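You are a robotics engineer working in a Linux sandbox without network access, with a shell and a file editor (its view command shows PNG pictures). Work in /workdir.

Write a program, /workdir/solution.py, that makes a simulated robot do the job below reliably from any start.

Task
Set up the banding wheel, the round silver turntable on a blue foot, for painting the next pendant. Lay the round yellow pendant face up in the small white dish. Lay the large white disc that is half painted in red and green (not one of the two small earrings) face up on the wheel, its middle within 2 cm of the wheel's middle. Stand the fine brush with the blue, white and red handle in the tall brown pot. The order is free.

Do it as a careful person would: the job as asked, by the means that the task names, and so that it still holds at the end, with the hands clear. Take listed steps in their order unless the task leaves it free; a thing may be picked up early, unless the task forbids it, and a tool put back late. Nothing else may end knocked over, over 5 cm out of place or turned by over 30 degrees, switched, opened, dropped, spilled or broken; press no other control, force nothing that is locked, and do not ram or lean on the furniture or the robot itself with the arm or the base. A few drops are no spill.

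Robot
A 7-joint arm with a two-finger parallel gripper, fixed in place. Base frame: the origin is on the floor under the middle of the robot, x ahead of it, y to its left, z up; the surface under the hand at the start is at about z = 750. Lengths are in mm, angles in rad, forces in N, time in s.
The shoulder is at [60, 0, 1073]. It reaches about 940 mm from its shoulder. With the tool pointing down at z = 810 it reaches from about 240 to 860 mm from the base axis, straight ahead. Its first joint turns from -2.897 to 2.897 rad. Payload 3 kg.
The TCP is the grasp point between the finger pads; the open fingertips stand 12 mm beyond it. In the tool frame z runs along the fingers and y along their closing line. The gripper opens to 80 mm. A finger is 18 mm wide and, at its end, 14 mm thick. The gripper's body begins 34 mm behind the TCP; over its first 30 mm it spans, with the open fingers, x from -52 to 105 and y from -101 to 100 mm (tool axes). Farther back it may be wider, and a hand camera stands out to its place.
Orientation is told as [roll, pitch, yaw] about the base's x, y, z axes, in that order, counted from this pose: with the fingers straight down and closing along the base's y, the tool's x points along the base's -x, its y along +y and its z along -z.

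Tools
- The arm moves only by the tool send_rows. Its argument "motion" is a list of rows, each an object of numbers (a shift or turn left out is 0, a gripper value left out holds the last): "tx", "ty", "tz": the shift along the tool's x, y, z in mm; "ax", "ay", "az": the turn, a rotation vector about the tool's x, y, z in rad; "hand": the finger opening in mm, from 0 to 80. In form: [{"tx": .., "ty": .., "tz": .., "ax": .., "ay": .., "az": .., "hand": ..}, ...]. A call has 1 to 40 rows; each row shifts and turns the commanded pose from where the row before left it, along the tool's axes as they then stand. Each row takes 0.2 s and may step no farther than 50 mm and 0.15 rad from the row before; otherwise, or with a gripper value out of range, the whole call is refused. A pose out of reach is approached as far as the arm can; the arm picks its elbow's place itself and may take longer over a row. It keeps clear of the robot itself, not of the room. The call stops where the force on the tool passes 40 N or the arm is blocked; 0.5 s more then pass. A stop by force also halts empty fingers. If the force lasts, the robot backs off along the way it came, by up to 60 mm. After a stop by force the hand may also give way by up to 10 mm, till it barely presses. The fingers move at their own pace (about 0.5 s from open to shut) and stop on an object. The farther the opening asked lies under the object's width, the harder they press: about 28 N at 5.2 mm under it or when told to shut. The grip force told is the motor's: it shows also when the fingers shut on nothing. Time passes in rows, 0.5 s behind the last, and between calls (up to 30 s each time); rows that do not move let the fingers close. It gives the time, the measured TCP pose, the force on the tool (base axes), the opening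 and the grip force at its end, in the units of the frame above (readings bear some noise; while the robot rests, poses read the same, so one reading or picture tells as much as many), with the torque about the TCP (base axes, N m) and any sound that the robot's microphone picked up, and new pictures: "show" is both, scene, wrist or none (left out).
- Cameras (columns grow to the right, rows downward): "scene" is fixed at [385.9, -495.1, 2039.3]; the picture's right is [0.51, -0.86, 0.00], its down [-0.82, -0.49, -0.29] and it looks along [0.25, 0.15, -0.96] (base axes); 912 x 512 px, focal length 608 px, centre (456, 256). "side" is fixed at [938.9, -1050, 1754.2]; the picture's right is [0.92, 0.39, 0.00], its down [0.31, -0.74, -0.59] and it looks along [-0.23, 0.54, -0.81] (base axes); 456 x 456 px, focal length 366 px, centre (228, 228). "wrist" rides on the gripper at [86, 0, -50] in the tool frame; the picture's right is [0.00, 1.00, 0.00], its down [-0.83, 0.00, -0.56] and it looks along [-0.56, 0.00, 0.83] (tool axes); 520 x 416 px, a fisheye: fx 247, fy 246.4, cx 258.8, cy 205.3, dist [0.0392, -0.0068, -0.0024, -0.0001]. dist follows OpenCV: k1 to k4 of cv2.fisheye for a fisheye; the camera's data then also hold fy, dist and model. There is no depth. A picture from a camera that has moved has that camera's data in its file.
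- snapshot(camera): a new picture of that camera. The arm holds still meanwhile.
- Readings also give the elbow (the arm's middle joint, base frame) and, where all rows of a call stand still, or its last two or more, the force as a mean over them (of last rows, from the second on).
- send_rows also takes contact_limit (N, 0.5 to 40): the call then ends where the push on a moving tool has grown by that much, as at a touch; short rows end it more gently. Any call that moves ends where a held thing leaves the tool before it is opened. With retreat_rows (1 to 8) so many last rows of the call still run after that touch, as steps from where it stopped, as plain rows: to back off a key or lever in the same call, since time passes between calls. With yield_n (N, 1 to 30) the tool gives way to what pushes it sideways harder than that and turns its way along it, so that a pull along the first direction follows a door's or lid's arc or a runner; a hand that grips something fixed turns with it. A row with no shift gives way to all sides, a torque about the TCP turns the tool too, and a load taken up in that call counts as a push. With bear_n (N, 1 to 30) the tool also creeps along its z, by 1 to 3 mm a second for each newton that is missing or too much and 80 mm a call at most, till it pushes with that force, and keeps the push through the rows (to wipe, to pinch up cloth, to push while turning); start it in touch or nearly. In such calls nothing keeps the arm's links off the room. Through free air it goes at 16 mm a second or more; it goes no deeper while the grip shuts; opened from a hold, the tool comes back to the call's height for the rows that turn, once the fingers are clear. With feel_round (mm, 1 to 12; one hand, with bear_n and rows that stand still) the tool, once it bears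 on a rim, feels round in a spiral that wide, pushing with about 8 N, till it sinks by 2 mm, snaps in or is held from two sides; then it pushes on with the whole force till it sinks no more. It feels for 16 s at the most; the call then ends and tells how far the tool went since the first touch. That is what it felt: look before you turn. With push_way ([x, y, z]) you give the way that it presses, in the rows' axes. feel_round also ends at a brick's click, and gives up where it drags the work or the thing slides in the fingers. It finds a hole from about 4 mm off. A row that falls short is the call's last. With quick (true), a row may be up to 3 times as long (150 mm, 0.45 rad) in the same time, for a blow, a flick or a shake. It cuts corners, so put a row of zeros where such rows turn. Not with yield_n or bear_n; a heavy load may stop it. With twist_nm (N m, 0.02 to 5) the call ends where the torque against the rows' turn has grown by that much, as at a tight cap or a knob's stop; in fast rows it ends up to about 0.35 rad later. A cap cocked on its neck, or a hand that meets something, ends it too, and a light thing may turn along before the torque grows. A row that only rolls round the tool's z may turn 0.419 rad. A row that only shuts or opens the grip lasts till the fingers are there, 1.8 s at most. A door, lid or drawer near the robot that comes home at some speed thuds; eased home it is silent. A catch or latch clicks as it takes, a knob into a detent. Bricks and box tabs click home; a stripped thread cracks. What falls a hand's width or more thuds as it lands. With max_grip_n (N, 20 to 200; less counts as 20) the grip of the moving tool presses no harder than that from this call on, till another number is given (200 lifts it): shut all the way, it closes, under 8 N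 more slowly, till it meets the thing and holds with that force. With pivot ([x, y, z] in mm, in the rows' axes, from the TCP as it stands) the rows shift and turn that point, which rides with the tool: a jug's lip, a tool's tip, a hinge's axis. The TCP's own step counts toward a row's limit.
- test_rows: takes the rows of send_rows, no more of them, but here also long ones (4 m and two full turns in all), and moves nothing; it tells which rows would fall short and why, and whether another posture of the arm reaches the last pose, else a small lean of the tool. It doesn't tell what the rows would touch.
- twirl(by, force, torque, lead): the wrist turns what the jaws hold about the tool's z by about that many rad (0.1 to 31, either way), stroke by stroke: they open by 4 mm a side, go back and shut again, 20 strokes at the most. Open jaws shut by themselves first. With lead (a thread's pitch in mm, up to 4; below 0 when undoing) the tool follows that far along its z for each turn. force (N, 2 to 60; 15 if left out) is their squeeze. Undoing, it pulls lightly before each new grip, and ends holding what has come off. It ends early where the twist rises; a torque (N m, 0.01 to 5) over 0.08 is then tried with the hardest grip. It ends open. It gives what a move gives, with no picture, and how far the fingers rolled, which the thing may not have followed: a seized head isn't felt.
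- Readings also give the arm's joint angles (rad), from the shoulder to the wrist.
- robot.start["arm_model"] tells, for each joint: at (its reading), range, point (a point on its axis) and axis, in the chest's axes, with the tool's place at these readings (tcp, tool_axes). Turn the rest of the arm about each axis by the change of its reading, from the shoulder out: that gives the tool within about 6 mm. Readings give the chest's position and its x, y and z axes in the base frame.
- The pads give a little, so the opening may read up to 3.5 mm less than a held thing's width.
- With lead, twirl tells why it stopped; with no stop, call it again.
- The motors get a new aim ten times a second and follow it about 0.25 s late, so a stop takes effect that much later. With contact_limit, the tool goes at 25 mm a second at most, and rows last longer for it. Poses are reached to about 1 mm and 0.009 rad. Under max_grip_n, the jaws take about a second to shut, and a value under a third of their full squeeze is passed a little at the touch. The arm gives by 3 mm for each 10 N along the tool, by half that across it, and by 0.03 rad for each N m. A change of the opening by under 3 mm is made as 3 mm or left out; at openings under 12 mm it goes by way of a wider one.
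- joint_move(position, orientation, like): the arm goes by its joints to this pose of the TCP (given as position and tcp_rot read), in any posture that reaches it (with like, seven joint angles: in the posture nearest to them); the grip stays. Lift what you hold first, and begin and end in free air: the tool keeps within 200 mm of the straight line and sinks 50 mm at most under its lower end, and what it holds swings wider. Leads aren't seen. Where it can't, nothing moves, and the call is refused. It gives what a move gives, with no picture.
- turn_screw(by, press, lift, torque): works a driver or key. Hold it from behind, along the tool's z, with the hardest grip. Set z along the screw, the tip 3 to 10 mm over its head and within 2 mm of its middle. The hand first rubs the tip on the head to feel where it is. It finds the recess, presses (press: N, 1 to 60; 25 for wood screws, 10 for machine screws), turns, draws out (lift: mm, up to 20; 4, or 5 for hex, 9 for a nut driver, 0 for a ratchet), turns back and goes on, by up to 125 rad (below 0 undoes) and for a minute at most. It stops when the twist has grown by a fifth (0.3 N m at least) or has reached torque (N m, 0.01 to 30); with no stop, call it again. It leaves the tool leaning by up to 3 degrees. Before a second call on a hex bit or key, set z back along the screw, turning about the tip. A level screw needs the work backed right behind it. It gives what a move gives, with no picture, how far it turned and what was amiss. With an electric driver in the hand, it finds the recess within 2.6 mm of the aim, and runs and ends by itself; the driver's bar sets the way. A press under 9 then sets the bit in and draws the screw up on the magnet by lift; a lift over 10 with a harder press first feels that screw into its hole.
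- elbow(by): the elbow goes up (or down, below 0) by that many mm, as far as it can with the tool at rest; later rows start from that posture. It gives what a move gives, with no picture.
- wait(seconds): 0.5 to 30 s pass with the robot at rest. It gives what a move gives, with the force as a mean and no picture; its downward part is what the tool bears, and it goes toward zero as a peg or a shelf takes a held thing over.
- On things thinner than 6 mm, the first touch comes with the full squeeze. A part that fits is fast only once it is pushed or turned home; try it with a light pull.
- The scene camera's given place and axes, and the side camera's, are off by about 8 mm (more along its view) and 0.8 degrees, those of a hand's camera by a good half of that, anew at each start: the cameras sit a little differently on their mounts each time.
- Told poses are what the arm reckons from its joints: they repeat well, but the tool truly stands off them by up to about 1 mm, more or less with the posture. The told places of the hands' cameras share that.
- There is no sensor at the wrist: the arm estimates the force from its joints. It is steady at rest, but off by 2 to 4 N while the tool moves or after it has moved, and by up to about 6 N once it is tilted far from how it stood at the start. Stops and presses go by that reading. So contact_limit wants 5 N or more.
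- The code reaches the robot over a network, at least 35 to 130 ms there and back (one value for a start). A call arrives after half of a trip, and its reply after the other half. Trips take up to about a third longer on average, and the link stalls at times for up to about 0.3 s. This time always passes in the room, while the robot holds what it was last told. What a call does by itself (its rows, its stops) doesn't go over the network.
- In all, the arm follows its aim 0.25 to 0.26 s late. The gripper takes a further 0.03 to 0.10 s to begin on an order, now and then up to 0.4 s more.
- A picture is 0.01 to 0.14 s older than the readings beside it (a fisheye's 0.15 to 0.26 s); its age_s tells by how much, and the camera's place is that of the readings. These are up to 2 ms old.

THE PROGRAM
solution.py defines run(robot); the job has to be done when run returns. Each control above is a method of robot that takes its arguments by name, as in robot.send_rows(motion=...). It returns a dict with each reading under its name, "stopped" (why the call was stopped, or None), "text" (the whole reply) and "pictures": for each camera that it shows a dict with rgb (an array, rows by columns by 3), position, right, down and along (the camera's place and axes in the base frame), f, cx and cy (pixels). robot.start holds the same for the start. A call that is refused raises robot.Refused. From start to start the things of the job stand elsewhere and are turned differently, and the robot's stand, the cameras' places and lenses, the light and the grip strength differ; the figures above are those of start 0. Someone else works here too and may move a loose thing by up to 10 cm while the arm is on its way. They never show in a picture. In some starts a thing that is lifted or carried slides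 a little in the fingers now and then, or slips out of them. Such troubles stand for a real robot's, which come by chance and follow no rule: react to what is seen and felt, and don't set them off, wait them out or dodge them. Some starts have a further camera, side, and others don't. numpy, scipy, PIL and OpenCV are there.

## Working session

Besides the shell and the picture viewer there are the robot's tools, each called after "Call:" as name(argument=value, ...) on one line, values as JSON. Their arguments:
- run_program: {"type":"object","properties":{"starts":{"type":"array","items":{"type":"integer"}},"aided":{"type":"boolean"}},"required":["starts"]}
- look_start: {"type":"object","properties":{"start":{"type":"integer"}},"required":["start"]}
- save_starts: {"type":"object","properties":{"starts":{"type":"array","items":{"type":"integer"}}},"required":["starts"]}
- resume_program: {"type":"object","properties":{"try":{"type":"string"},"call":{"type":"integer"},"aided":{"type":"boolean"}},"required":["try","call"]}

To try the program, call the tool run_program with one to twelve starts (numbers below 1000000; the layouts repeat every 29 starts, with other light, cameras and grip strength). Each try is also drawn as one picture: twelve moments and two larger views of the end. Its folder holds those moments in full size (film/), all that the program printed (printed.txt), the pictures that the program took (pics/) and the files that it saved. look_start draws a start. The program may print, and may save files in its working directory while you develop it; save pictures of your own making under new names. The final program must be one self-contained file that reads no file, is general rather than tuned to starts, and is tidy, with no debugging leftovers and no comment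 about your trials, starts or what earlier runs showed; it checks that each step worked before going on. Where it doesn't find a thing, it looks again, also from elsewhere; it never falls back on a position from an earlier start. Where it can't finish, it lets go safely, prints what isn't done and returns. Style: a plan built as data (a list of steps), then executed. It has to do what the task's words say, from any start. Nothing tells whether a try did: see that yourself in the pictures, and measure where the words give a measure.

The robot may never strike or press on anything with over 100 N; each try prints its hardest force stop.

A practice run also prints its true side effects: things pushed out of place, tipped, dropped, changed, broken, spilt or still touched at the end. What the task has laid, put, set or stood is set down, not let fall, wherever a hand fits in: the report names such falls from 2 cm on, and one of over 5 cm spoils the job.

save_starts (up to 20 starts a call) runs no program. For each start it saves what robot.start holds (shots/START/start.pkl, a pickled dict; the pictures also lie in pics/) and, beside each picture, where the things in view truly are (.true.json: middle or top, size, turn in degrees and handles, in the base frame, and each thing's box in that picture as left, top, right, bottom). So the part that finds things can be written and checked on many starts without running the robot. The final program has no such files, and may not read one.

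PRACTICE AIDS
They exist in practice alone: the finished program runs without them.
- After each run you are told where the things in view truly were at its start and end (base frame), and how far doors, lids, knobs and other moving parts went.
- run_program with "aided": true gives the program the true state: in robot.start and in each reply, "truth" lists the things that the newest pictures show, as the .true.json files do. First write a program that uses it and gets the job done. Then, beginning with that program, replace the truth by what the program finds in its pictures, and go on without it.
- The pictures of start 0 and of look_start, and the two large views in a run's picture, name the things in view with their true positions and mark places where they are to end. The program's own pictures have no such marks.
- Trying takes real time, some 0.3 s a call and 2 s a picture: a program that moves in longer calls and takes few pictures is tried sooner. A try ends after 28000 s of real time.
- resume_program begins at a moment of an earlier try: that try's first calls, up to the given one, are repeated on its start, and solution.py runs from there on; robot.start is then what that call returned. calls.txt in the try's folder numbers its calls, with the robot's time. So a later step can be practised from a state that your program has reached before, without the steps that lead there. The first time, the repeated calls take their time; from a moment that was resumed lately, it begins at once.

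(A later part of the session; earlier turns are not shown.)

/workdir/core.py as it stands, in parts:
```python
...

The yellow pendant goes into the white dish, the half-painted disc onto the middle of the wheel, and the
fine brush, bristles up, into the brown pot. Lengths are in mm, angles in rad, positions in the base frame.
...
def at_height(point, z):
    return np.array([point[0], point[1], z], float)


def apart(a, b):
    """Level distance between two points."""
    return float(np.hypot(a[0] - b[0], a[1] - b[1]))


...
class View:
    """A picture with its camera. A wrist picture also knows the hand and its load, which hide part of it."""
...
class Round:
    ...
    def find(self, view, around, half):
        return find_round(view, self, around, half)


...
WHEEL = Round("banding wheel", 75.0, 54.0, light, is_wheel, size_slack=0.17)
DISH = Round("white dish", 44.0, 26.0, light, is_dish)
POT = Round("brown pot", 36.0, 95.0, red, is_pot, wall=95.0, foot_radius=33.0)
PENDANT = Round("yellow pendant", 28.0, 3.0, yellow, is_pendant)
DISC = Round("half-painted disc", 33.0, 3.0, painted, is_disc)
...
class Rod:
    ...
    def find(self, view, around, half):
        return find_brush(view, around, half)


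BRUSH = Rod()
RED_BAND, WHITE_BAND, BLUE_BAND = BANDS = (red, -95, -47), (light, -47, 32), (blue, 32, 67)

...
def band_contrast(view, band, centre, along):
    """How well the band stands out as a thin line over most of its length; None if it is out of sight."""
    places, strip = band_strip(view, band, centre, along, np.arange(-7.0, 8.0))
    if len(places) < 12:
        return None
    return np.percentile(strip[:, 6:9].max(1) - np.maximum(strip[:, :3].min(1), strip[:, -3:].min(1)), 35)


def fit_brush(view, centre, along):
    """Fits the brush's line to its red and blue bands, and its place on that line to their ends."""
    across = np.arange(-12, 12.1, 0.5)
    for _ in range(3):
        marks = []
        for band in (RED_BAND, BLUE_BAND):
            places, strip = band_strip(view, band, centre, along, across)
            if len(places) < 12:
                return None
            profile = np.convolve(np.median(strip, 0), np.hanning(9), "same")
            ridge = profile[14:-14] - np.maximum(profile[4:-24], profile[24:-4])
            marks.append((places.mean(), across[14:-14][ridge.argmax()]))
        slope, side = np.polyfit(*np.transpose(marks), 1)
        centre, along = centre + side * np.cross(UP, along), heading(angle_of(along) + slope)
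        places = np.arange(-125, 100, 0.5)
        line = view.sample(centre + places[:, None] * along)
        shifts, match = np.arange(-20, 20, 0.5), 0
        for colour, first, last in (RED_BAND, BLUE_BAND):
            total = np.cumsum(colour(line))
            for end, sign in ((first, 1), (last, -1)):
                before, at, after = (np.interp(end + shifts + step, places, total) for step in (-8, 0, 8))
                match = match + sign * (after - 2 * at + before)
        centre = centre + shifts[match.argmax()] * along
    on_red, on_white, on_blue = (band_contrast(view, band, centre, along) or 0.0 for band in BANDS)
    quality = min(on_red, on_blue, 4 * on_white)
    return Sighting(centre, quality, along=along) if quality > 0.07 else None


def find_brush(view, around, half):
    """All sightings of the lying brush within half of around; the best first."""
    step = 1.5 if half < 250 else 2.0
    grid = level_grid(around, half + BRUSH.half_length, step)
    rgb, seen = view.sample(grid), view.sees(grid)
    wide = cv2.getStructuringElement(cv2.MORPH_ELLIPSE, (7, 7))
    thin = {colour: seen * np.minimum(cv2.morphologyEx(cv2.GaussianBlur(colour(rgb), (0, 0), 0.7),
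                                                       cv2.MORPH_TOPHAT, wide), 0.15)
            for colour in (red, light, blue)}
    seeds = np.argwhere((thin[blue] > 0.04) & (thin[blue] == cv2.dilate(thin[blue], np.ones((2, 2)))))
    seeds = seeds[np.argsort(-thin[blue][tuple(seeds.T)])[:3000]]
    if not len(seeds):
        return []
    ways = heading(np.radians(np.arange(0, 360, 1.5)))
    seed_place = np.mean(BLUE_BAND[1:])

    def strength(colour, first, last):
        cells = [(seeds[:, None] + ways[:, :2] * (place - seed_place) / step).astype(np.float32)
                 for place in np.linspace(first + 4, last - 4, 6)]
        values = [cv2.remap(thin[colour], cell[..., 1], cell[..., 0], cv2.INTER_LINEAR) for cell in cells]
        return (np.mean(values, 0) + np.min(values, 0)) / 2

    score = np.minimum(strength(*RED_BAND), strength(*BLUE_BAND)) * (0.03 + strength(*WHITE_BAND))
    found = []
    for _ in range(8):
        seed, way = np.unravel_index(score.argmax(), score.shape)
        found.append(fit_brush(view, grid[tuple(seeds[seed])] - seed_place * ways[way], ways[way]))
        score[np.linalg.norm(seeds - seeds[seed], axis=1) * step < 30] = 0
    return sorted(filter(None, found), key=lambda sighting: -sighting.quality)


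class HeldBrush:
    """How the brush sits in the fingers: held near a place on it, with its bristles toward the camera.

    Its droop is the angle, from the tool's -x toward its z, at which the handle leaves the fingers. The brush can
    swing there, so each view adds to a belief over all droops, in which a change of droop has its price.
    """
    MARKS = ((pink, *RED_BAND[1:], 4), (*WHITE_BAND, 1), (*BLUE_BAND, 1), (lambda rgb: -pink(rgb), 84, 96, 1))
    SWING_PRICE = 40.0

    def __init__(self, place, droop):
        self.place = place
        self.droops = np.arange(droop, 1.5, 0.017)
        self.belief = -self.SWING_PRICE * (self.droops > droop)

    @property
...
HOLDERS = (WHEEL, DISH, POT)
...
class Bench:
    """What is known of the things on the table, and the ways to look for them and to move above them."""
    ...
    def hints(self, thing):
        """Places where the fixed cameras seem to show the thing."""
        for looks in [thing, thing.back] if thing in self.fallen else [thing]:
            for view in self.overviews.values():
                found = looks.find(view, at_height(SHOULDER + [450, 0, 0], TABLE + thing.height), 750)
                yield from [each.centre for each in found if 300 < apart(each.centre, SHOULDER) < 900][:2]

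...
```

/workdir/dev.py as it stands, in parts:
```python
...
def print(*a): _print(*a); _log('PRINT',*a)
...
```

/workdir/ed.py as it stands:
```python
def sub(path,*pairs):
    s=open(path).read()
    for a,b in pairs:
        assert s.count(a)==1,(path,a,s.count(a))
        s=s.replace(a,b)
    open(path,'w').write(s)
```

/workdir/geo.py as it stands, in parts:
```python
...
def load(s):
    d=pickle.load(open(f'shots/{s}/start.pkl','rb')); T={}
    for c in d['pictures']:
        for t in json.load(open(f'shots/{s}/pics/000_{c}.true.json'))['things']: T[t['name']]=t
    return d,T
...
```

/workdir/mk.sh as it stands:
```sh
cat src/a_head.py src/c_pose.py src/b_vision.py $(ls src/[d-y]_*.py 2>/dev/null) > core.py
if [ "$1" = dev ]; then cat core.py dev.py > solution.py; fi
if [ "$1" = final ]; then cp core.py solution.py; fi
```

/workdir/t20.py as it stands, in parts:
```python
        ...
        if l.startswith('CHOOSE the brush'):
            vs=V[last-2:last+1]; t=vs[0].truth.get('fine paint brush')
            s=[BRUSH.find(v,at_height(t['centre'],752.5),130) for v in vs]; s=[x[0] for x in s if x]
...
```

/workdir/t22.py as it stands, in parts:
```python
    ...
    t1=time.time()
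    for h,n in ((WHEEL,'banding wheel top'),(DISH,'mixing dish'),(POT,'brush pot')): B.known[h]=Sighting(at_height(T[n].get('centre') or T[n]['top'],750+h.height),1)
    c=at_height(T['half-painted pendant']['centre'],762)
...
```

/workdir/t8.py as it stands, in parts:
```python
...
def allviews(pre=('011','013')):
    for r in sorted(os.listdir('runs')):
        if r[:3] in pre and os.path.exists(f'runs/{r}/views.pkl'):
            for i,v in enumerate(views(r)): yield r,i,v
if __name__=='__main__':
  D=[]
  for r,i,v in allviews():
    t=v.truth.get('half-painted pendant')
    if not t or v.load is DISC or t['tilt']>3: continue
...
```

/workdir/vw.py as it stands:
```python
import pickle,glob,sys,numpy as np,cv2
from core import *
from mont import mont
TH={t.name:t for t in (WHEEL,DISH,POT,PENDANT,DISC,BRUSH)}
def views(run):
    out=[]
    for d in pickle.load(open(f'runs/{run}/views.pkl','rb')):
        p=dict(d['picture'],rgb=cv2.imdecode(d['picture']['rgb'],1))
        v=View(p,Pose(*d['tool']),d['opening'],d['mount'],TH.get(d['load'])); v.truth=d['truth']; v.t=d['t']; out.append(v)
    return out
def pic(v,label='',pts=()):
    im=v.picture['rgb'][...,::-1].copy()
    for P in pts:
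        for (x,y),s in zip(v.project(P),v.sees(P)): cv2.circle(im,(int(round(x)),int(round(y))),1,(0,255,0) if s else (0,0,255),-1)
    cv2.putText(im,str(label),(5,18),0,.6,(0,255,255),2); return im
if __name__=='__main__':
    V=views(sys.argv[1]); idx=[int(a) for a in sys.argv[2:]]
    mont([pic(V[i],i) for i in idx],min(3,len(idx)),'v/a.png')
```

View /workdir/v/a.png

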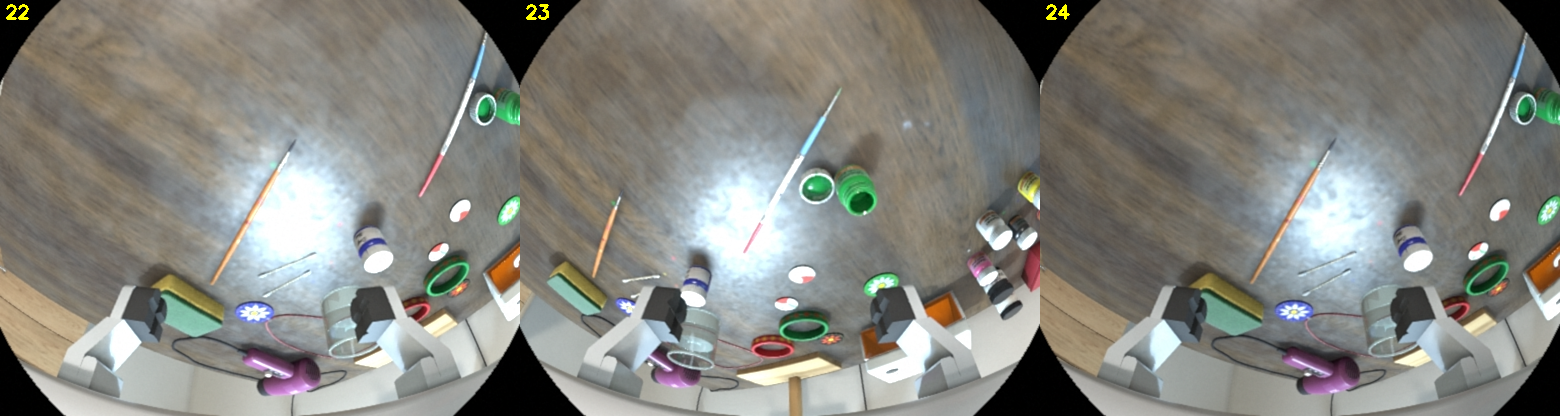

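```bash
cd /workdir && cat > t23.py <<'E'
from t8 import *
from multiprocessing import Pool
def one(r):
    out=[]
    V=views(r); T=None
    for i,v in enumerate(V):
        t=v.truth.get('fine paint brush')
        if not t or v.load or t['centre'][2]>760: continue
        c=at_height(t['centre'],752.5)
        if apart(v.origin,c)>330: continue
        S=BRUSH.find(v,at_height(v.tool.point,752.5),240)
        good=[s for s in S if apart(s.centre,c)<12]
        bad=[s for s in S if apart(s.centre,c)>=25]
        f=lambda s:[s.quality]+[band_contrast(v,b,s.centre,s.along) or 0 for b in (*BANDS,(pink,-95,-47),(red,-47,32),(blue,-47,32))]
        out.append((r,i,apart(v.tool.point,c),v.tool.point[2],f(good[0]) if good else None,[(np.round(s.centre[:2]),f(s)) for s in bad[:1]]))
    return out
if __name__=='__main__':
    R=[r for r in sorted(os.listdir('runs')) if r[:3] in ('028','029','032','036','038') and os.path.exists(f'runs/{r}/views.pkl')]
    with Pool(8) as p: D=sum(p.map(one,R),[])
    pickle.dump(D,open('t23.pkl','wb'))
    np.set_printoptions(precision=2,suppress=True,linewidth=150)
    near=[d for d in D if d[2]<70 and d[3]>850]
    print('near',len(near),'miss',[(d[0],d[1]) for d in near if not d[4]])
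    G=np.array([d[4] for d in near if d[4]]); print(np.percentile(G,[0,2,10,50,90,100],axis=0))
    G=np.array([d[4] for d in D if d[4]]); print(len(G),np.percentile(G,[0,2,10,50,90,100],axis=0))
    for d in D:
        for b in d[5]: print(d[0],d[1],round(d[2]),d[4] and np.round(d[4][0],2),b[0],np.array(b[1]))
E
nproc; time python3 t23.py
```

```text
2
near 163 miss []
[[ 0.08  0.19  0.02  0.24  0.15 -0.15 -0.12]
 [ 0.14  0.24  0.04  0.27  0.18 -0.14 -0.11]
 [ 0.29  0.32  0.12  0.35  0.2  -0.11 -0.08]
 [ 0.37  0.38  0.4   0.43  0.22 -0.06  0.01]
 [ 0.41  0.46  0.5   0.49  0.25  0.07  0.1 ]
 [ 0.5   0.5   0.56  0.55  0.26  0.11  0.14]]
424 [[ 0.08  0.12  0.02  0.16  0.09 -0.2  -0.12]
 [ 0.16  0.19  0.04  0.17  0.14 -0.15 -0.1 ]
 [ 0.2   0.25  0.11  0.22  0.18 -0.1  -0.08]
 [ 0.29  0.36  0.29  0.37  0.22 -0.02 -0.01]
 [ 0.4   0.43  0.48  0.47  0.24  0.07  0.09]
 [ 0.5   0.5   0.59  0.58  0.28  0.11  0.22]]
028_start14 19 29 0.38 [897. -44.] [ 0.13  0.16  0.35  0.13  0.02  0.19 -0.21]
028_start14 20 23 0.37 [895. -45.] [ 0.09  0.09  0.32  0.18  0.01  0.1  -0.05]
028_start15 4 159 0.21 [970. -40.] [ 0.1   0.12  0.32  0.1   0.01  0.15 -0.14]
028_start15 19 93 0.29 [970. -39.] [ 0.1   0.19  0.32  0.1   0.02  0.23 -0.24]
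028_start15 20 92 0.29 [969. -38.] [ 0.1   0.1   0.31  0.16  0.01  0.13 -0.11]
028_start15 25 66 0.42 [969. -39.] [ 0.13  0.13  0.32  0.16  0.01  0.15 -0.14]
028_start18 15 238 None [972. -41.] [ 0.09  0.14  0.28  0.09  0.02  0.16 -0.15]
028_start18 23 93 0.27 [969. -39.] [ 0.08  0.17  0.31  0.08  0.01  0.22 -0.25]
028_start18 24 93 0.3 [968. -38.] [ 0.12  0.12  0.28  0.16  0.01  0.13 -0.12]
028_start19 30 51 0.4 [933. -73.] [ 0.09  0.09  0.32  0.18  0.01  0.1  -0.06]
028_start19 34 52 0.4 [933. -73.] [ 0.09  0.09  0.32  0.22  0.    0.1  -0.07]
028_start19 37 61 0.41 [934. -74.] [ 0.13  0.17  0.34  0.13  0.01  0.2  -0.22]
028_start2 4 205 0.19 [864.  -2.] [ 0.09  0.1   0.26  0.09  0.01  0.13 -0.12]
028_start2 12 160 0.21 [861.  -0.] [ 0.1   0.1   0.25  0.1   0.    0.14 -0.15]
028_start2 19 35 0.37 [863.  -2.] [ 0.09  0.16  0.33  0.09  0.01  0.2  -0.22]
028_start2 20 21 0.36 [862.  -1.] [ 0.08  0.08  0.24  0.14  0.    0.08 -0.08]
028_start20 11 193 None [901. -41.] [ 0.11  0.14  0.3   0.11  0.02  0.17 -0.18]
028_start20 12 181 0.25 [900. -41.] [ 0.08  0.08  0.26  0.12  0.01  0.09 -0.05]
028_start20 19 32 0.35 [898. -39.] [ 0.12  0.16  0.35  0.12  0.02  0.21 -0.24]
028_start20 20 22 0.38 [898. -39.] [ 0.1   0.1   0.31  0.18  0.02  0.11 -0.08]
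028_start21 26 203 None [897. -45.] [ 0.1   0.1   0.25  0.11  0.    0.11 -0.1 ]
028_start21 35 25 0.3 [895. -41.] [ 0.11  0.14  0.32  0.11  0.01  0.17 -0.2 ]
028_start21 36 23 0.33 [895. -42.] [ 0.07  0.07  0.26  0.17  0.01  0.07 -0.04]
028_start22 16 117 0.25 [ 559. -664.] [ 0.07  0.22  0.23  0.07  0.01  0.28 -0.32]
028_start22 41 18 0.38 [ 557. -661.] [ 0.13  0.15  0.32  0.13  0.01  0.17 -0.21]
028_start22 42 22 0.33 [ 557. -660.] [ 0.08  0.08  0.28  0.2   0.01  0.08 -0.04]
028_start22 48 67 0.27 [ 556. -661.] [ 0.14  0.15  0.31  0.14  0.01  0.19 -0.19]
028_start22 49 21 0.34 [ 557. -660.] [ 0.08  0.08  0.27  0.19  0.    0.07 -0.03]
029_start16 21 32 0.35 [ 606. -663.] [ 0.13  0.16  0.35  0.13  0.01  0.19 -0.2 ]
029_start16 22 33 0.33 [ 606. -661.] [ 0.09  0.09  0.31  0.16  0.01  0.09 -0.05]
029_start23 12 143 None [ 557. -661.] [ 0.12  0.15  0.36  0.12 -0.    0.2  -0.27]
029_start23 19 22 0.39 [ 556. -663.] [ 0.15  0.15  0.34  0.15  0.01  0.18 -0.19]
029_start24 11 191 None [972. -41.] [ 0.11  0.14  0.28  0.11  0.02  0.16 -0.16]
029_start24 12 178 None [972. -40.] [ 0.07  0.07  0.23  0.12  0.    0.07 -0.07]
029_start24 20 92 0.32 [970. -39.] [ 0.1   0.1   0.28  0.17 -0.01  0.12 -0.11]
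029_start25 21 37 0.37 [898. -41.] [ 0.12  0.17  0.34  0.12  0.01  0.2  -0.26]
029_start25 22 22 0.38 [897. -41.] [ 0.09  0.09  0.3   0.19  0.01  0.09 -0.06]
029_start27 19 25 0.36 [895. -39.] [ 0.13  0.15  0.34  0.13  0.02  0.17 -0.21]
029_start27 20 22 0.34 [894. -38.] [ 0.09  0.09  0.27  0.16  0.01  0.08 -0.11]
029_start28 21 17 0.41 [ 556. -612.] [ 0.15  0.15  0.33  0.16  0.01  0.18 -0.19]
029_start28 22 21 0.38 [ 556. -610.] [ 0.08  0.08  0.29  0.2   0.01  0.08 -0.04]
029_start6 19 31 0.39 [ 556. -613.] [ 0.12  0.17  0.35  0.12  0.02  0.21 -0.25]
029_start6 20 21 0.34 [ 556. -611.] [ 0.08  0.08  0.29  0.17  0.01  0.08 -0.02]
032_start100 29 8 0.35 [862.  -5.] [ 0.14  0.15  0.36  0.14  0.01  0.18 -0.21]
032_start100 30 21 0.33 [861.  -5.] [ 0.08  0.08  0.31  0.17  0.    0.09 -0.04]
032_start101 21 23 0.4 [900. -38.] [ 0.13  0.14  0.33  0.13  0.01  0.17 -0.18]
032_start101 22 23 0.37 [898. -37.] [ 0.08  0.08  0.25  0.18  0.01  0.07 -0.05]
032_start102 4 167 0.16 [970. -41.] [ 0.1   0.12  0.3   0.1   0.01  0.15 -0.13]
032_start102 20 91 0.28 [969. -39.] [ 0.1   0.1   0.3   0.18  0.01  0.12 -0.11]
032_start102 25 68 0.41 [968. -38.] [ 0.11  0.11  0.31  0.17  0.01  0.15 -0.14]
032_start102 28 143 None [970. -40.] [ 0.1   0.11  0.29  0.1   0.01  0.15 -0.14]
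032_start102 29 144 0.27 [970. -39.] [ 0.07  0.07  0.24  0.13  0.01  0.08 -0.06]
032_start103 14 115 0.27 [ 612. -668.] [ 0.07  0.23  0.24  0.07  0.01  0.28 -0.35]
032_start103 20 32 0.35 [ 607. -663.] [ 0.14  0.17  0.34  0.14  0.02  0.2  -0.23]
032_start103 21 32 0.37 [ 607. -663.] [ 0.1   0.1   0.31  0.15  0.01  0.1  -0.06]
032_start104 11 105 0.24 [933. -75.] [ 0.12  0.12  0.33  0.16  0.01  0.15 -0.12]
032_start104 14 112 0.25 [934. -76.] [ 0.11  0.11  0.32  0.15  0.01  0.14 -0.1 ]
032_start104 17 112 0.24 [934. -76.] [ 0.11  0.11  0.33  0.15  0.01  0.14 -0.12]
032_start104 20 112 0.25 [934. -76.] [ 0.12  0.12  0.33  0.16  0.01  0.13 -0.1 ]
032_start104 23 112 0.24 [934. -76.] [ 0.11  0.11  0.33  0.16  0.01  0.14 -0.12]
032_start104 26 112 0.25 [933. -76.] [ 0.11  0.11  0.33  0.16  0.01  0.14 -0.12]
032_start104 29 112 0.25 [933. -75.] [ 0.11  0.11  0.33  0.17  0.01  0.14 -0.11]
032_start104 32 112 0.24 [934. -76.] [ 0.11  0.11  0.32  0.17  0.02  0.13 -0.11]
032_start104 34 112 0.42 [826. 126.] [ 0.1   0.1   0.37  0.21  0.02 -0.12 -0.02]
032_start104 35 111 0.25 [933. -76.] [ 0.12  0.12  0.33  0.17  0.02  0.14 -0.11]
032_start104 38 112 0.25 [934. -76.] [ 0.11  0.11  0.33  0.16  0.01  0.13 -0.1 ]
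032_start104 41 112 0.25 [933. -75.] [ 0.11  0.11  0.33  0.17  0.01  0.14 -0.1 ]
032_start104 44 112 0.25 [933. -75.] [ 0.13  0.13  0.33  0.16  0.02  0.14 -0.1 ]
032_start104 48 52 0.39 [932. -74.] [ 0.11  0.11  0.33  0.2   0.01  0.11 -0.07]
032_start105 24 91 0.3 [969. -40.] [ 0.11  0.11  0.3   0.15  0.01  0.13 -0.12]
032_start106 30 51 0.38 [932. -74.] [ 0.09  0.09  0.24  0.18  0.01  0.08 -0.08]
032_start106 34 52 0.38 [933. -74.] [ 0.08  0.08  0.24  0.19  0.    0.09 -0.07]
032_start106 37 62 0.38 [932. -74.] [ 0.13  0.14  0.32  0.13  0.    0.18 -0.19]
032_start106 38 25 0.45 [932. -73.] [ 0.08  0.08  0.32  0.18 -0.01  0.12 -0.11]
032_start107 13 191 None [902. -41.] [ 0.11  0.13  0.29  0.11  0.01  0.16 -0.14]
032_start107 14 182 0.21 [901. -40.] [ 0.07  0.07  0.24  0.11  0.01  0.08 -0.06]
032_start107 23 29 0.18 [899. -40.] [ 0.12  0.15  0.33  0.12  0.    0.18 -0.22]
032_start107 24 23 0.33 [898. -39.] [ 0.09  0.09  0.3   0.15  0.01  0.09 -0.05]
032_start108 14 205 None [900. -38.] [ 0.09  0.1   0.25  0.09  0.01  0.11 -0.1 ]
032_start108 21 27 0.37 [897. -38.] [ 0.11  0.16  0.34  0.11  0.01  0.19 -0.21]
032_start108 24 53 0.22 [901. -41.] [ 0.07  0.07  0.25  0.15  0.01  0.1  -0.09]
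032_start109 14 118 0.29 [ 561. -670.] [ 0.08  0.24  0.24  0.08  0.01  0.27 -0.33]
032_start109 19 24 0.36 [ 557. -666.] [ 0.15  0.16  0.35  0.15  0.01  0.2  -0.21]
032_start109 20 20 0.33 [ 556. -663.] [ 0.08  0.08  0.31  0.17  0.01  0.08 -0.02]
032_start110 18 143 None [ 557. -662.] [ 0.12  0.17  0.35  0.12  0.01  0.19 -0.24]
032_start110 26 22 0.34 [ 556. -663.] [ 0.15  0.15  0.34  0.15  0.01  0.19 -0.2 ]
032_start110 27 21 0.33 [ 556. -662.] [ 0.08  0.08  0.28  0.15  0.01  0.07 -0.05]
032_start111 11 174 None [972. -40.] [ 0.11  0.14  0.3   0.11  0.01  0.19 -0.15]
032_start111 12 179 None [972. -41.] [ 0.08  0.08  0.25  0.13  0.01  0.09 -0.06]
032_start111 20 92 0.3 [970. -39.] [ 0.11  0.11  0.3   0.16  0.02  0.13 -0.11]
036_start104 11 105 0.24 [932. -76.] [ 0.12  0.12  0.34  0.16  0.01  0.14 -0.11]
036_start104 22 52 0.31 [932. -75.] [ 0.12  0.14  0.34  0.12  0.    0.2  -0.21]
036_start104 23 52 0.39 [931. -73.] [ 0.1   0.1   0.32  0.15  0.02  0.11 -0.08]
036_start106 47 144 0.45 [933. -74.] [ 0.11  0.14  0.32  0.11 -0.    0.19 -0.18]
036_start106 49 42 0.5 [933. -73.] [ 0.11  0.15  0.34  0.11  0.01  0.18 -0.24]
036_start112 25 25 0.37 [898. -40.] [ 0.16  0.16  0.34  0.16  0.01  0.19 -0.18]
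036_start112 26 22 0.36 [896. -40.] [ 0.08  0.08  0.28  0.21  0.    0.08 -0.05]
036_start113 20 73 0.35 [ 657. -664.] [ 0.09  0.09  0.3   0.17  0.01  0.11 -0.09]
036_start113 24 19 0.43 [ 657. -664.] [ 0.11  0.11  0.3   0.16  0.01  0.13 -0.12]
036_start113 26 47 0.23 [ 662. -675.] [ 0.08  0.2   0.26  0.08  0.02  0.21 -0.24]
036_start114 23 25 0.37 [898. -39.] [ 0.11  0.18  0.35  0.11  0.02  0.21 -0.24]
036_start114 24 22 0.34 [896. -38.] [ 0.1   0.1   0.32  0.16  0.01  0.1  -0.06]
036_start115 20 42 0.4 [ 557. -612.] [ 0.11  0.16  0.34  0.11  0.01  0.2  -0.22]
036_start115 21 22 0.37 [ 557. -613.] [ 0.09  0.09  0.27  0.21  0.01  0.08 -0.05]
036_start115 23 55 0.22 [ 558. -623.] [ 0.07  0.07  0.23  0.19  0.01  0.09 -0.08]
036_start116 15 112 0.28 [ 560. -667.] [ 0.08  0.23  0.25  0.08  0.02  0.27 -0.33]
036_start116 21 20 0.38 [ 557. -662.] [ 0.13  0.16  0.35  0.13  0.02  0.2  -0.21]
036_start116 22 22 0.33 [ 556. -661.] [ 0.09  0.09  0.29  0.13  0.01  0.1  -0.07]
036_start116 24 48 0.24 [ 557. -671.] [ 0.08  0.08  0.23  0.15  0.01  0.1  -0.09]
036_start117 20 91 0.3 [968. -39.] [ 0.09  0.09  0.25  0.15  0.01  0.1  -0.09]
038_start106 28 52 0.37 [933. -73.] [ 0.08  0.08  0.26  0.19  0.01  0.08 -0.06]
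038_start106 35 61 0.4 [933. -74.] [ 0.12  0.15  0.32  0.12  0.01  0.19 -0.19]
038_start106 36 25 0.43 [933. -73.] [ 0.1   0.1   0.31  0.2   0.    0.12 -0.1 ]
038_start118 12 161 0.18 [862.  -4.] [ 0.12  0.12  0.29  0.14  0.01  0.13 -0.15]
038_start118 19 37 0.42 [861.  -3.] [ 0.13  0.16  0.34  0.13  0.01  0.19 -0.26]
038_start118 20 21 0.37 [861.  -3.] [ 0.08  0.08  0.27  0.21  0.03  0.07 -0.04]
038_start119 4 184 0.2 [896. -43.] [ 0.08  0.13  0.28  0.08  0.    0.15 -0.15]
038_start119 21 29 0.37 [896. -41.] [ 0.15  0.15  0.32  0.15  0.01  0.17 -0.17]
038_start119 22 23 0.34 [895. -41.] [ 0.08  0.08  0.27  0.18  0.01  0.08 -0.05]
038_start119 25 33 0.44 [897. -42.] [ 0.12  0.17  0.34  0.12  0.01  0.21 -0.22]
038_start119 26 24 0.35 [895. -41.] [ 0.08  0.08  0.28  0.15  0.01  0.08 -0.04]
038_start119 29 43 0.38 [897. -41.] [ 0.14  0.16  0.33  0.14  0.01  0.19 -0.2 ]
038_start119 30 22 0.44 [896. -41.] [ 0.11  0.11  0.3   0.16  0.02  0.12 -0.13]
038_start120 31 41 0.4 [899. -41.] [ 0.12  0.17  0.35  0.12  0.01  0.21 -0.23]
038_start120 32 23 0.35 [897. -40.] [ 0.09  0.09  0.31  0.17  0.01  0.1  -0.05]
038_start121 4 150 0.23 [865.  -3.] [ 0.1   0.1   0.32  0.14  0.01  0.13 -0.09]
038_start121 19 20 0.39 [864.  -3.] [ 0.13  0.16  0.35  0.13  0.01  0.2  -0.23]
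038_start121 20 20 0.37 [862.  -2.] [ 0.09  0.09  0.31  0.18  0.02  0.1  -0.05]
038_start121 22 17 0.46 [866.  -6.] [ 0.08  0.08  0.26  0.22  0.01  0.1  -0.06]
038_start121 23 39 0.37 [864.  -2.] [ 0.13  0.16  0.35  0.13  0.01  0.19 -0.25]
038_start121 24 20 0.44 [862.  -1.] [ 0.13  0.13  0.31  0.18  0.01  0.11 -0.1 ]
038_start121 26 48 0.24 [869.  -5.] [ 0.13  0.2   0.31  0.13  0.02  0.23 -0.31]
038_start122 21 25 0.08 [ 556. -614.] [ 0.12  0.13  0.31  0.12 -0.01  0.16 -0.18]
038_start122 23 24 0.1 [ 556. -614.] [ 0.12  0.14  0.31  0.12  0.    0.16 -0.18]
038_start123 19 18 0.39 [863.  -4.] [ 0.13  0.16  0.34  0.13  0.01  0.2  -0.23]
038_start123 20 21 0.36 [862.  -4.] [ 0.08  0.08  0.29  0.2   0.01  0.09 -0.05]
038_start123 22 17 0.34 [865.  -7.] [ 0.1   0.1   0.29  0.23  0.01  0.11 -0.07]
038_start123 23 38 0.34 [862.  -3.] [ 0.12  0.17  0.35  0.12  0.01  0.19 -0.24]
038_start123 24 21 0.44 [862.  -4.] [ 0.11  0.11  0.33  0.2   0.01  0.13 -0.1 ]
038_start124 19 31 0.34 [ 556. -663.] [ 0.12  0.14  0.31  0.12  0.01  0.17 -0.16]
038_start124 20 21 0.32 [ 556. -663.] [ 0.07  0.07  0.26  0.15  0.01  0.08 -0.05]
038_start125 23 30 0.21 [ 556. -713.] [ 0.14  0.14  0.34  0.16 -0.01  0.19 -0.18]
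038_start125 24 25 0.31 [ 556. -711.] [ 0.07  0.07  0.31  0.18  0.01  0.08 -0.04]
038_start126 25 25 0.39 [897. -38.] [ 0.12  0.16  0.36  0.12  0.01  0.2  -0.22]
038_start126 26 23 0.37 [895. -37.] [ 0.09  0.09  0.29  0.17  0.01  0.09 -0.08]
real	0m43.908s
user	1m19.456s
sys	0m7.014s
```

```bash
cd /workdir && cat > e1.py <<'E'
from ed import sub
sub('src/d_brush.py',
("BANDS = (red, -95, -47),","BANDS = (pink, -95, -47),"),
("""    on_red, on_white, on_blue = (band_contrast(view, band, centre, along) or 0.0 for band in BANDS)
    quality = min(on_red, on_blue, 4 * on_white)
""","""    on_red, on_white, on_blue = (band_contrast(view, band, centre, along) or 0.0 for band in BANDS)
    quality = min(2 * on_red - 0.05, on_blue, 4 * on_white + 0.1)
"""),
("for colour in (red, light, blue)}","for colour, _, _ in BANDS}"),
("np.minimum(strength(*RED_BAND), strength(*BLUE_BAND))","np.minimum(1.5 * strength(*RED_BAND), strength(*BLUE_BAND))"),
("MARKS = ((pink, *RED_BAND[1:], 4),","MARKS = ((*RED_BAND, 4),"))
E
cp core.py core_old.py; python3 e1.py && sh mk.sh && cat > t24.py <<'E'
from t8 import *
import core_old, core
from multiprocessing import Pool
def one(r):
    out=[]
    for i,v in enumerate(views(r)):
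        t=v.truth.get('fine paint brush')
        if not t or v.load or t['centre'][2]>760: continue
        c=at_height(t['centre'],752.5)
        if apart(v.origin,c)>330: continue
        row=[r,i,apart(v.tool.point,c),v.tool.point[2]]
        for m in (core_old,core):
            S=m.BRUSH.find(v,at_height(v.tool.point,752.5),240)
            good=[s for s in S if apart(s.centre,c)<12]; bad=[s for s in S if apart(s.centre,c)>=25]
            e=good and good[0].centre-c
            row+=[good[0].quality if good else np.nan, abs(e@good[0].along) if good else np.nan, abs(np.cross(e,good[0].along)[2]) if good else np.nan, bad[0].quality if bad else np.nan]
        out.append(row)
    return out
if __name__=='__main__':
    R=[r for r in sorted(os.listdir('runs')) if r[:3] in ('028','029','032','036','038') and os.path.exists(f'runs/{r}/views.pkl')]
    with Pool(2) as p: D=sum(p.map(one,R),[])
    np.set_printoptions(precision=2,suppress=True,linewidth=150)
    A=np.array([d[2:] for d in D])
    for name,m in (('near',(A[:,0]<100)&(A[:,1]>850)),('low',(A[:,0]<100)&(A[:,1]<815)),('far',A[:,0]>=100)):
        print(name,m.sum(),'found',np.isfinite(A[m]).sum(0)[2:]); print(np.nanpercentile(A[m][:,2:],[0,5,50,95,100],axis=0))
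    for d in D:
        if np.isfinite(d[11]) or (d[2]<100 and not np.isfinite(d[8])): print(d[:2],np.array(d[2:]))
E
python3 t24.py 2>&1 | grep -v -i warn | head -60; ls t*.py; ls shots | wc -l
```

```text
  return fnb._ureduce(a,
near 190 found [188 188 188  97 190 190 190   0]
[[0.08 0.   0.   0.07 0.1  0.   0.    nan]
 [0.26 0.05 0.05 0.08 0.27 0.07 0.07  nan]
 [0.37 0.55 0.56 0.11 0.39 0.59 0.59  nan]
 [0.42 1.59 1.57 0.15 0.45 1.61 1.57  nan]
 [0.5  2.52 2.48 0.16 0.46 2.52 2.32  nan]]
low 63 found [58 58 58  7 57 57 57  3]
[[0.17 0.95 0.01 0.07 0.17 0.67 0.03 0.07]
 [0.19 1.44 0.11 0.07 0.19 1.02 0.1  0.08]
 [0.23 4.28 0.68 0.08 0.23 3.63 0.63 0.09]
 [0.42 5.71 1.89 0.12 0.47 5.01 1.79 0.1 ]
 [0.46 6.9  2.4  0.13 0.5  5.7  2.45 0.1 ]]
far 283 found [178 178 178  41 180 180 180   1]
[[0.12 0.   0.   0.07 0.16 0.   0.   0.1 ]
 [0.16 0.1  0.06 0.07 0.17 0.05 0.06 0.1 ]
 [0.25 0.94 0.6  0.11 0.29 0.96 0.58 0.1 ]
 [0.42 3.98 2.31 0.12 0.42 3.99 2.75 0.1 ]
 [0.45 7.8  4.68 0.13 0.44 7.66 4.53 0.1 ]]
['028_start19', 32] [ 55.53 797.5     nan    nan    nan    nan    nan    nan    nan    nan]
['028_start2', 22] [ 48.89 798.9    0.23   2.71   1.56    nan   0.22   2.57   1.7    0.07]
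['032_start106', 32] [ 55.25 798.7     nan    nan    nan    nan    nan    nan    nan    nan]
['032_start107', 26] [ 48.37 798.7    0.22   5.55   1.79    nan   0.22   5.05   1.79   0.1 ]
['036_start113', 22] [ 34.08 799.2    0.32   1.47   0.65    nan    nan    nan    nan    nan]
['036_start117', 14] [266.48 798.8     nan    nan    nan    nan    nan    nan    nan   0.1 ]
['038_start106', 30] [ 54.24 797.7     nan    nan    nan    nan    nan    nan    nan    nan]
['038_start119', 24] [ 55.13 798.2     nan    nan    nan    nan    nan    nan    nan    nan]
['038_start120', 18] [ 98.93 796.8     nan    nan    nan    nan    nan    nan    nan    nan]
['038_start122', 27] [ 52.91 797.8    0.17   6.2    0.63    nan   0.17   5.7    0.63   0.09]
t1.py
t10.py
t11.py
t12.py
t13.py
t14.py
t15.py
t16.py
t17.py
t18.py
t19.py
t2.py
t20.py
t21.py
t22.py
t23.py
t24.py
t3.py
t4.py
t5.py
t6.py
t7.py
t8.py
t9.py
tab.py
40
```

```bash
cd /workdir && sed -i 's/4 \* on_white + 0.1)/4 * on_white + 0.2)/' src/d_brush.py && sh mk.sh && ls shots/0 shots/0/pics && cat > t25.py <<'E'
import pickle,json,glob,numpy as np,core,core_old
from multiprocessing import Pool
def one(s):
    st=pickle.load(open(f'shots/{s}/start.pkl','rb')); c=None
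    for f in glob.glob(f'shots/{s}/**/*.true.json',recursive=True):
        T=json.load(open(f)); T=T if isinstance(T,list) else T.get('things',T)
        for t in T:
            if t['name']=='fine paint brush': c=np.array(t['centre'])
    out=[]
    for n,p in st['pictures'].items():
        if n=='wrist': continue
        for m in (core_old,core):
            S=m.BRUSH.find(m.View(p),m.at_height(m.SHOULDER+[450,0,0],752.5),750)
            S=[x for x in S if 300<m.apart(x.centre,m.SHOULDER)<900][:3]
            out.append(n[:2]+':'+' '.join(('T' if c is not None and m.apart(x.centre,c)<60 else 'f')+f'{x.quality:.2f}' for x in S))
    return s,out
if __name__=='__main__':
    with Pool(2) as p:
        for s,o in p.map(one,range(40)): print(s,' | '.join(o))
E
python3 t25.py
```

```text
shots/0:
pics
start.pkl

shots/0/pics:
000_scene.json
000_scene.png
000_scene.true.json
000_side.json
000_side.png
000_side.true.json
000_wrist.json
000_wrist.png
000_wrist.true.json
0 sc:T0.22 T0.21 | sc:T0.27 T0.26 | si:T0.11 | si:T0.15 T0.14
1 sc:T0.08 | sc:T0.08 | si: | si:
2 sc:T0.23 T0.22 | sc:T0.28 T0.28 | si:T0.08 T0.08 | si:T0.09 T0.08
3 sc: | sc:T0.10 T0.09 T0.09 | si:T0.15 T0.15 | si:T0.21 T0.21
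4 sc:T0.21 T0.21 T0.21 | sc:T0.31 T0.31 T0.31 | si:T0.12 | si:T0.19 T0.19
5 sc:T0.19 T0.18 T0.18 | sc:T0.31 T0.31 T0.31 | si:T0.11 | si:
6 sc:T0.14 T0.14 | sc:T0.24 T0.24 T0.23 | si:T0.12 | si:T0.12
7 sc:T0.22 T0.22 | sc:T0.24 T0.23 | si:T0.09 | si:T0.09
8 sc:T0.17 T0.17 f0.07 | sc:T0.27 T0.27 | si:f0.12 T0.08 | si:f0.12
9 sc: | sc: | si:T0.14 | si:T0.21 T0.21
10 sc:T0.13 T0.12 T0.12 | sc:T0.16 T0.16 T0.12 | si:T0.12 T0.12 | si:T0.18 T0.17
11 sc:T0.21 T0.21 T0.21 | sc:T0.33 T0.33 T0.33 | si:T0.13 T0.12 | si:T0.12
12 sc:T0.22 T0.21 | sc:T0.28 T0.27 | si: | si:
13 sc:T0.15 T0.15 | sc:T0.17 T0.16 | si:T0.09 T0.09 | si:T0.15 T0.14
14 sc:T0.21 T0.21 | sc:T0.29 T0.28 T0.28 | si: | si:T0.11 T0.11 T0.11
15 sc:T0.21 T0.20 T0.20 | sc:T0.27 T0.27 T0.26 | si: | si:
16 sc: | sc: | si: | si:T0.09 T0.08
17 sc:T0.09 | sc:T0.28 T0.27 T0.27 | si:T0.14 | si:T0.22 T0.22
18 sc:T0.19 T0.18 | sc:T0.29 T0.28 | si:T0.13 | si:T0.19 T0.19
19 sc:T0.19 T0.19 T0.19 | sc:T0.31 T0.31 T0.31 | si:T0.09 | si:T0.09
20 sc:T0.09 T0.08 | sc:T0.15 T0.14 | si:T0.14 T0.14 | si:T0.22
21 sc:T0.19 T0.19 T0.19 | sc:T0.27 T0.27 T0.27 | si: | si:T0.10 T0.10
22 sc: | sc:T0.13 T0.13 | si:T0.16 T0.16 | si:T0.22 T0.22
23 sc:T0.16 T0.16 | sc:T0.25 T0.25 | si:T0.08 | si:
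24 sc:T0.21 T0.21 | sc:T0.29 T0.29 T0.29 | si:T0.08 | si:T0.08
25 sc:T0.22 T0.22 T0.22 | sc:T0.32 T0.32 T0.31 | si: | si:
26 sc:T0.08 | sc:T0.15 T0.14 | si:T0.16 T0.14 | si:T0.24 T0.24 T0.24
27 sc:T0.15 T0.15 | sc:T0.15 T0.15 | si:T0.08 T0.07 | si:T0.10 T0.10
28 sc:T0.19 T0.18 T0.18 | sc:T0.29 T0.29 T0.28 | si: | si:
29 sc:T0.13 | sc:T0.26 | si:T0.09 | si:T0.13 T0.11
30 sc:T0.11 | sc:T0.09 | si: | si:
31 sc:T0.12 T0.11 | sc:T0.11 T0.11 | si: | si:
32 sc:T0.17 T0.16 | sc:T0.17 T0.17 | si: | si:T0.15 T0.15 T0.13
33 sc: | sc:T0.07 | si:T0.11 T0.10 T0.10 | si:T0.17 T0.17
34 sc:T0.08 | sc:T0.09 | si:T0.10 T0.09 | si:T0.12 T0.11
35 sc:T0.20 T0.19 | sc:T0.21 T0.21 T0.21 | si:T0.09 | si:T0.09
36 sc:T0.22 T0.22 | sc:T0.30 T0.29 | si: | si:T0.13
37 sc:T0.19 T0.18 T0.17 | sc:T0.27 T0.27 T0.27 | si:T0.12 T0.12 | si:T0.17 T0.17
38 sc:T0.15 T0.15 | sc:T0.21 T0.20 | si:T0.13 T0.13 | si:T0.18 T0.17
39 sc: | sc:T0.23 T0.22 | si:T0.07 | si:T0.13 T0.12
```

```bash
cd /workdir && cat > t26.py <<'E'
from t8 import *
from multiprocessing import Pool
N={PENDANT:'yellow pendant',DISC:'half-painted pendant',DISH:'mixing dish',POT:'brush pot',WHEEL:'banding wheel top'}
def one(r):
    out=[]; T={}
    V=views(r)
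    for v in V:
        for n,t in v.truth.items(): T.setdefault(n,t)
    for i,v in enumerate(V):
        T.update(v.truth)
        if v.load: continue
        for th,n in N.items():
            t=T[n]; c=np.array(t.get('centre') or t['top'])
            levels=[750+th.height]+([804+th.height] if th in (PENDANT,DISC) else [])
            w=np.array(T['banding wheel top'].get('centre') or T['banding wheel top']['top'])
            S=[s for z in levels for s in th.find(v,at_height(v.tool.point,z),240) if th in HOLDERS or (apart(s.centre,w)<75)==(z>800)]
            good=[s for s in S if apart(s.centre,c)<15]; bad=[s for s in S if apart(s.centre,c)>=15]
            out.append((r,i,th.name,apart(v.tool.point,c),v.tool.point[2],good[0].quality if good else np.nan,[(np.round(s.centre),round(s.quality,2),round(apart(s.centre,c))) for s in bad[:1]]))
    return out
if __name__=='__main__':
    R=[r for r in sorted(os.listdir('runs')) if r[:3] in sys.argv[1:] and os.path.exists(f'runs/{r}/views.pkl')]
    with Pool(2) as p: D=sum(p.map(one,R),[])
    for th in N:
        A=[d for d in D if d[2]==th.name]; near=[d for d in A if d[3]<60 and d[4]>860]
        print(th.name,len(near),'miss',[(d[0],d[1]) for d in near if np.isnan(d[5])],np.round(np.nanpercentile([d[5] for d in near],[0,5,50]),2))
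        for d in A:
            if d[6]: print('   FP',d[0],d[1],round(d[3]),round(d[5],2),d[6])
E
time python3 t26.py 036 038 2>&1 | head -70
```

```text
yellow pendant 120 miss [] [0.76 0.94 0.98]
half-painted disc 124 miss [] [0.6  0.87 0.98]
   FP 036_start106 18 3 nan [(array([458., 408., 753.]), np.float64(0.58), 16)]
white dish 54 miss [] [0.99 0.99 1.  ]
   FP 036_start104 31 259 0.69 [(array([250., 786., 776.]), np.float64(0.6), 481)]
   FP 036_start106 57 145 0.99 [(array([252., 778., 776.]), np.float64(0.73), 357)]
   FP 036_start112 34 341 nan [(array([220., 816., 776.]), np.float64(0.59), 553)]
   FP 036_start113 32 400 nan [(array([778., 426., 776.]), np.float64(0.71), 617)]
   FP 036_start114 32 299 0.62 [(array([217., 816., 776.]), np.float64(0.59), 513)]
   FP 036_start115 29 312 0.63 [(array([684., 468., 776.]), np.float64(0.52), 514)]
   FP 036_start116 30 322 nan [(array([677., 419., 776.]), np.float64(0.58), 527)]
   FP 036_start117 28 256 nan [(array([281., 822., 776.]), np.float64(0.6), 479)]
   FP 038_start106 44 147 0.99 [(array([251., 777., 776.]), np.float64(0.68), 357)]
   FP 038_start118 28 325 nan [(array([190., 844., 776.]), np.float64(0.61), 526)]
   FP 038_start119 38 400 nan [(array([220., 815., 776.]), np.float64(0.61), 611)]
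   FP 038_start120 40 300 nan [(array([223., 813., 776.]), np.float64(0.55), 499)]
   FP 038_start121 32 315 nan [(array([185., 852., 776.]), np.float64(0.54), 520)]
   FP 038_start122 20 366 nan [(array([650., 268., 776.]), np.float64(0.62), 373)]
   FP 038_start122 33 361 nan [(array([681., 462., 776.]), np.float64(0.56), 564)]
   FP 038_start123 18 413 nan [(array([302., 683., 776.]), np.float64(0.62), 421)]
   FP 038_start123 32 406 nan [(array([186., 848., 776.]), np.float64(0.51), 618)]
   FP 038_start124 28 210 0.98 [(array([679., 424., 776.]), np.float64(0.58), 424)]
   FP 038_start125 36 386 nan [(array([676., 378., 776.]), np.float64(0.69), 625)]
   FP 038_start126 34 295 nan [(array([221., 813., 776.]), np.float64(0.63), 500)]
brown pot 51 miss [] [0.74 0.75 0.82]
banding wheel 107 miss [] [0.92 0.94 0.99]
   FP 036_start104 1 11 1.0 [(array([516., 844., 804.]), np.float64(0.78), 290)]
   FP 036_start106 1 4 0.97 [(array([538., 859., 804.]), np.float64(0.69), 315)]
   FP 036_start106 57 32 1.0 [(array([533., 834., 804.]), np.float64(0.73), 292)]
   FP 036_start113 0 20 0.98 [(array([1004.,  260.,  804.]), np.float64(0.63), 279)]
   FP 036_start113 5 34 0.99 [(array([989., 265., 804.]), np.float64(0.65), 265)]
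   FP 036_start113 32 33 1.0 [(array([1019.,  265.,  804.]), np.float64(0.83), 294)]
   FP 036_start117 1 8 0.98 [(array([550., 875., 804.]), np.float64(0.79), 287)]
   FP 036_start117 5 23 1.0 [(array([550., 853., 804.]), np.float64(0.66), 268)]
   FP 036_start117 18 4 1.0 [(array([556., 854., 804.]), np.float64(0.69), 272)]
   FP 036_start117 28 33 1.0 [(array([568., 871., 804.]), np.float64(0.8), 293)]
   FP 038_start106 0 24 0.93 [(array([530., 828., 804.]), np.float64(0.6), 285)]
   FP 038_start106 1 4 0.97 [(array([538., 859., 804.]), np.float64(0.68), 316)]
   FP 038_start118 0 15 0.92 [(array([466., 912., 804.]), np.float64(0.63), 299)]
   FP 038_start120 9 111 0.98 [(array([526., 837., 804.]), np.float64(0.45), 284)]
   FP 038_start123 32 34 1.0 [(array([464., 906., 804.]), np.float64(0.68), 293)]
   FP 038_start124 1 7 0.98 [(array([917., 275., 804.]), np.float64(0.64), 295)]
   FP 038_start124 5 47 0.97 [(array([882., 258., 804.]), np.float64(0.68), 257)]
   FP 038_start124 28 35 1.0 [(array([916., 261., 804.]), np.float64(0.83), 291)]
   FP 038_start125 1 8 0.97 [(array([924., 225., 804.]), np.float64(0.82), 301)]
   FP 038_start125 5 39 0.97 [(array([885., 206., 804.]), np.float64(0.71), 259)]
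   FP 038_start126 0 10 0.96 [(array([493., 862., 804.]), np.float64(0.57), 283)]
   FP 038_start126 1 3 0.97 [(array([495., 893., 804.]), np.float64(0.67), 310)]
   FP 038_start126 17 150 0.91 [(array([453., 787., 804.]), np.float64(0.38), 199)]
   FP 038_start126 34 33 1.0 [(array([499., 870., 804.]), np.float64(0.79), 293)]
real	3m10.124s
user	5m55.355s
sys	0m1.277s
```

```bash
cd /workdir && cat > t27.py <<'E'
import pickle,json,glob,sys,os,numpy as np
from core import *
from multiprocessing import Pool
N={WHEEL:'banding wheel top',DISH:'mixing dish',POT:'brush pot',PENDANT:'yellow pendant',DISC:'half-painted pendant',BRUSH:'fine paint brush'}
def one(s):
    st=pickle.load(open(f'shots/{s}/start.pkl','rb')); T={}
    for f in glob.glob(f'shots/{s}/**/*.true.json',recursive=True):
        D=json.load(open(f)); D=D if isinstance(D,list) else D.get('things',D)
        for t in D: T[t['name']]=np.array(t.get('centre') or t.get('top'))
    out=[]
    for th,n in N.items():
        o=[]
        for cam in ('scene','side'):
            if cam not in st['pictures']: continue
            B=Bench.__new__(Bench); B.fallen=set(); B.overviews={cam:View(st['pictures'][cam])}
            H=list(B.hints(th))
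            o.append(''.join('?' if n not in T else 'T' if apart(h,T[n])<90 else f'f({h[0]:.0f},{h[1]:.0f})' for h in H) or '-')
        out.append('/'.join(o))
    return s,out
if __name__=='__main__':
    with Pool(2) as p:
        for s,o in p.map(one,sorted(map(int,os.listdir('shots')))):
            if any(not x.startswith('T') for x in o) or any('f' in x for x in o[:2]): print(s,' | '.join(o))
E
time python3 t27.py
```

```text
9 Tf(909,129)/T | T/T | T/T | TT/TT | T/T | -/TT
16 T/T | T/T | TT/TT | TT/T | T/T | -/TT
24 T/T | T/Tf(-79,293) | T/TT | T/T | T/T | TT/T
28 Tf(882,175)/T | T/T | TT/TT | T/- | T/T | TT/-
37 Tf(880,155)/T | T/T | T/T | T/TT | T/T | TT/TT
38 Tf(912,121)/T | T/T | T/T | TT/f(602,215)f(602,216) | T/T | TT/TT
39 Tf(517,672)/T | T/T | T/T | T/TT | T/T | TT/TT
real	0m50.611s
user	1m37.027s
sys	0m2.391s
```

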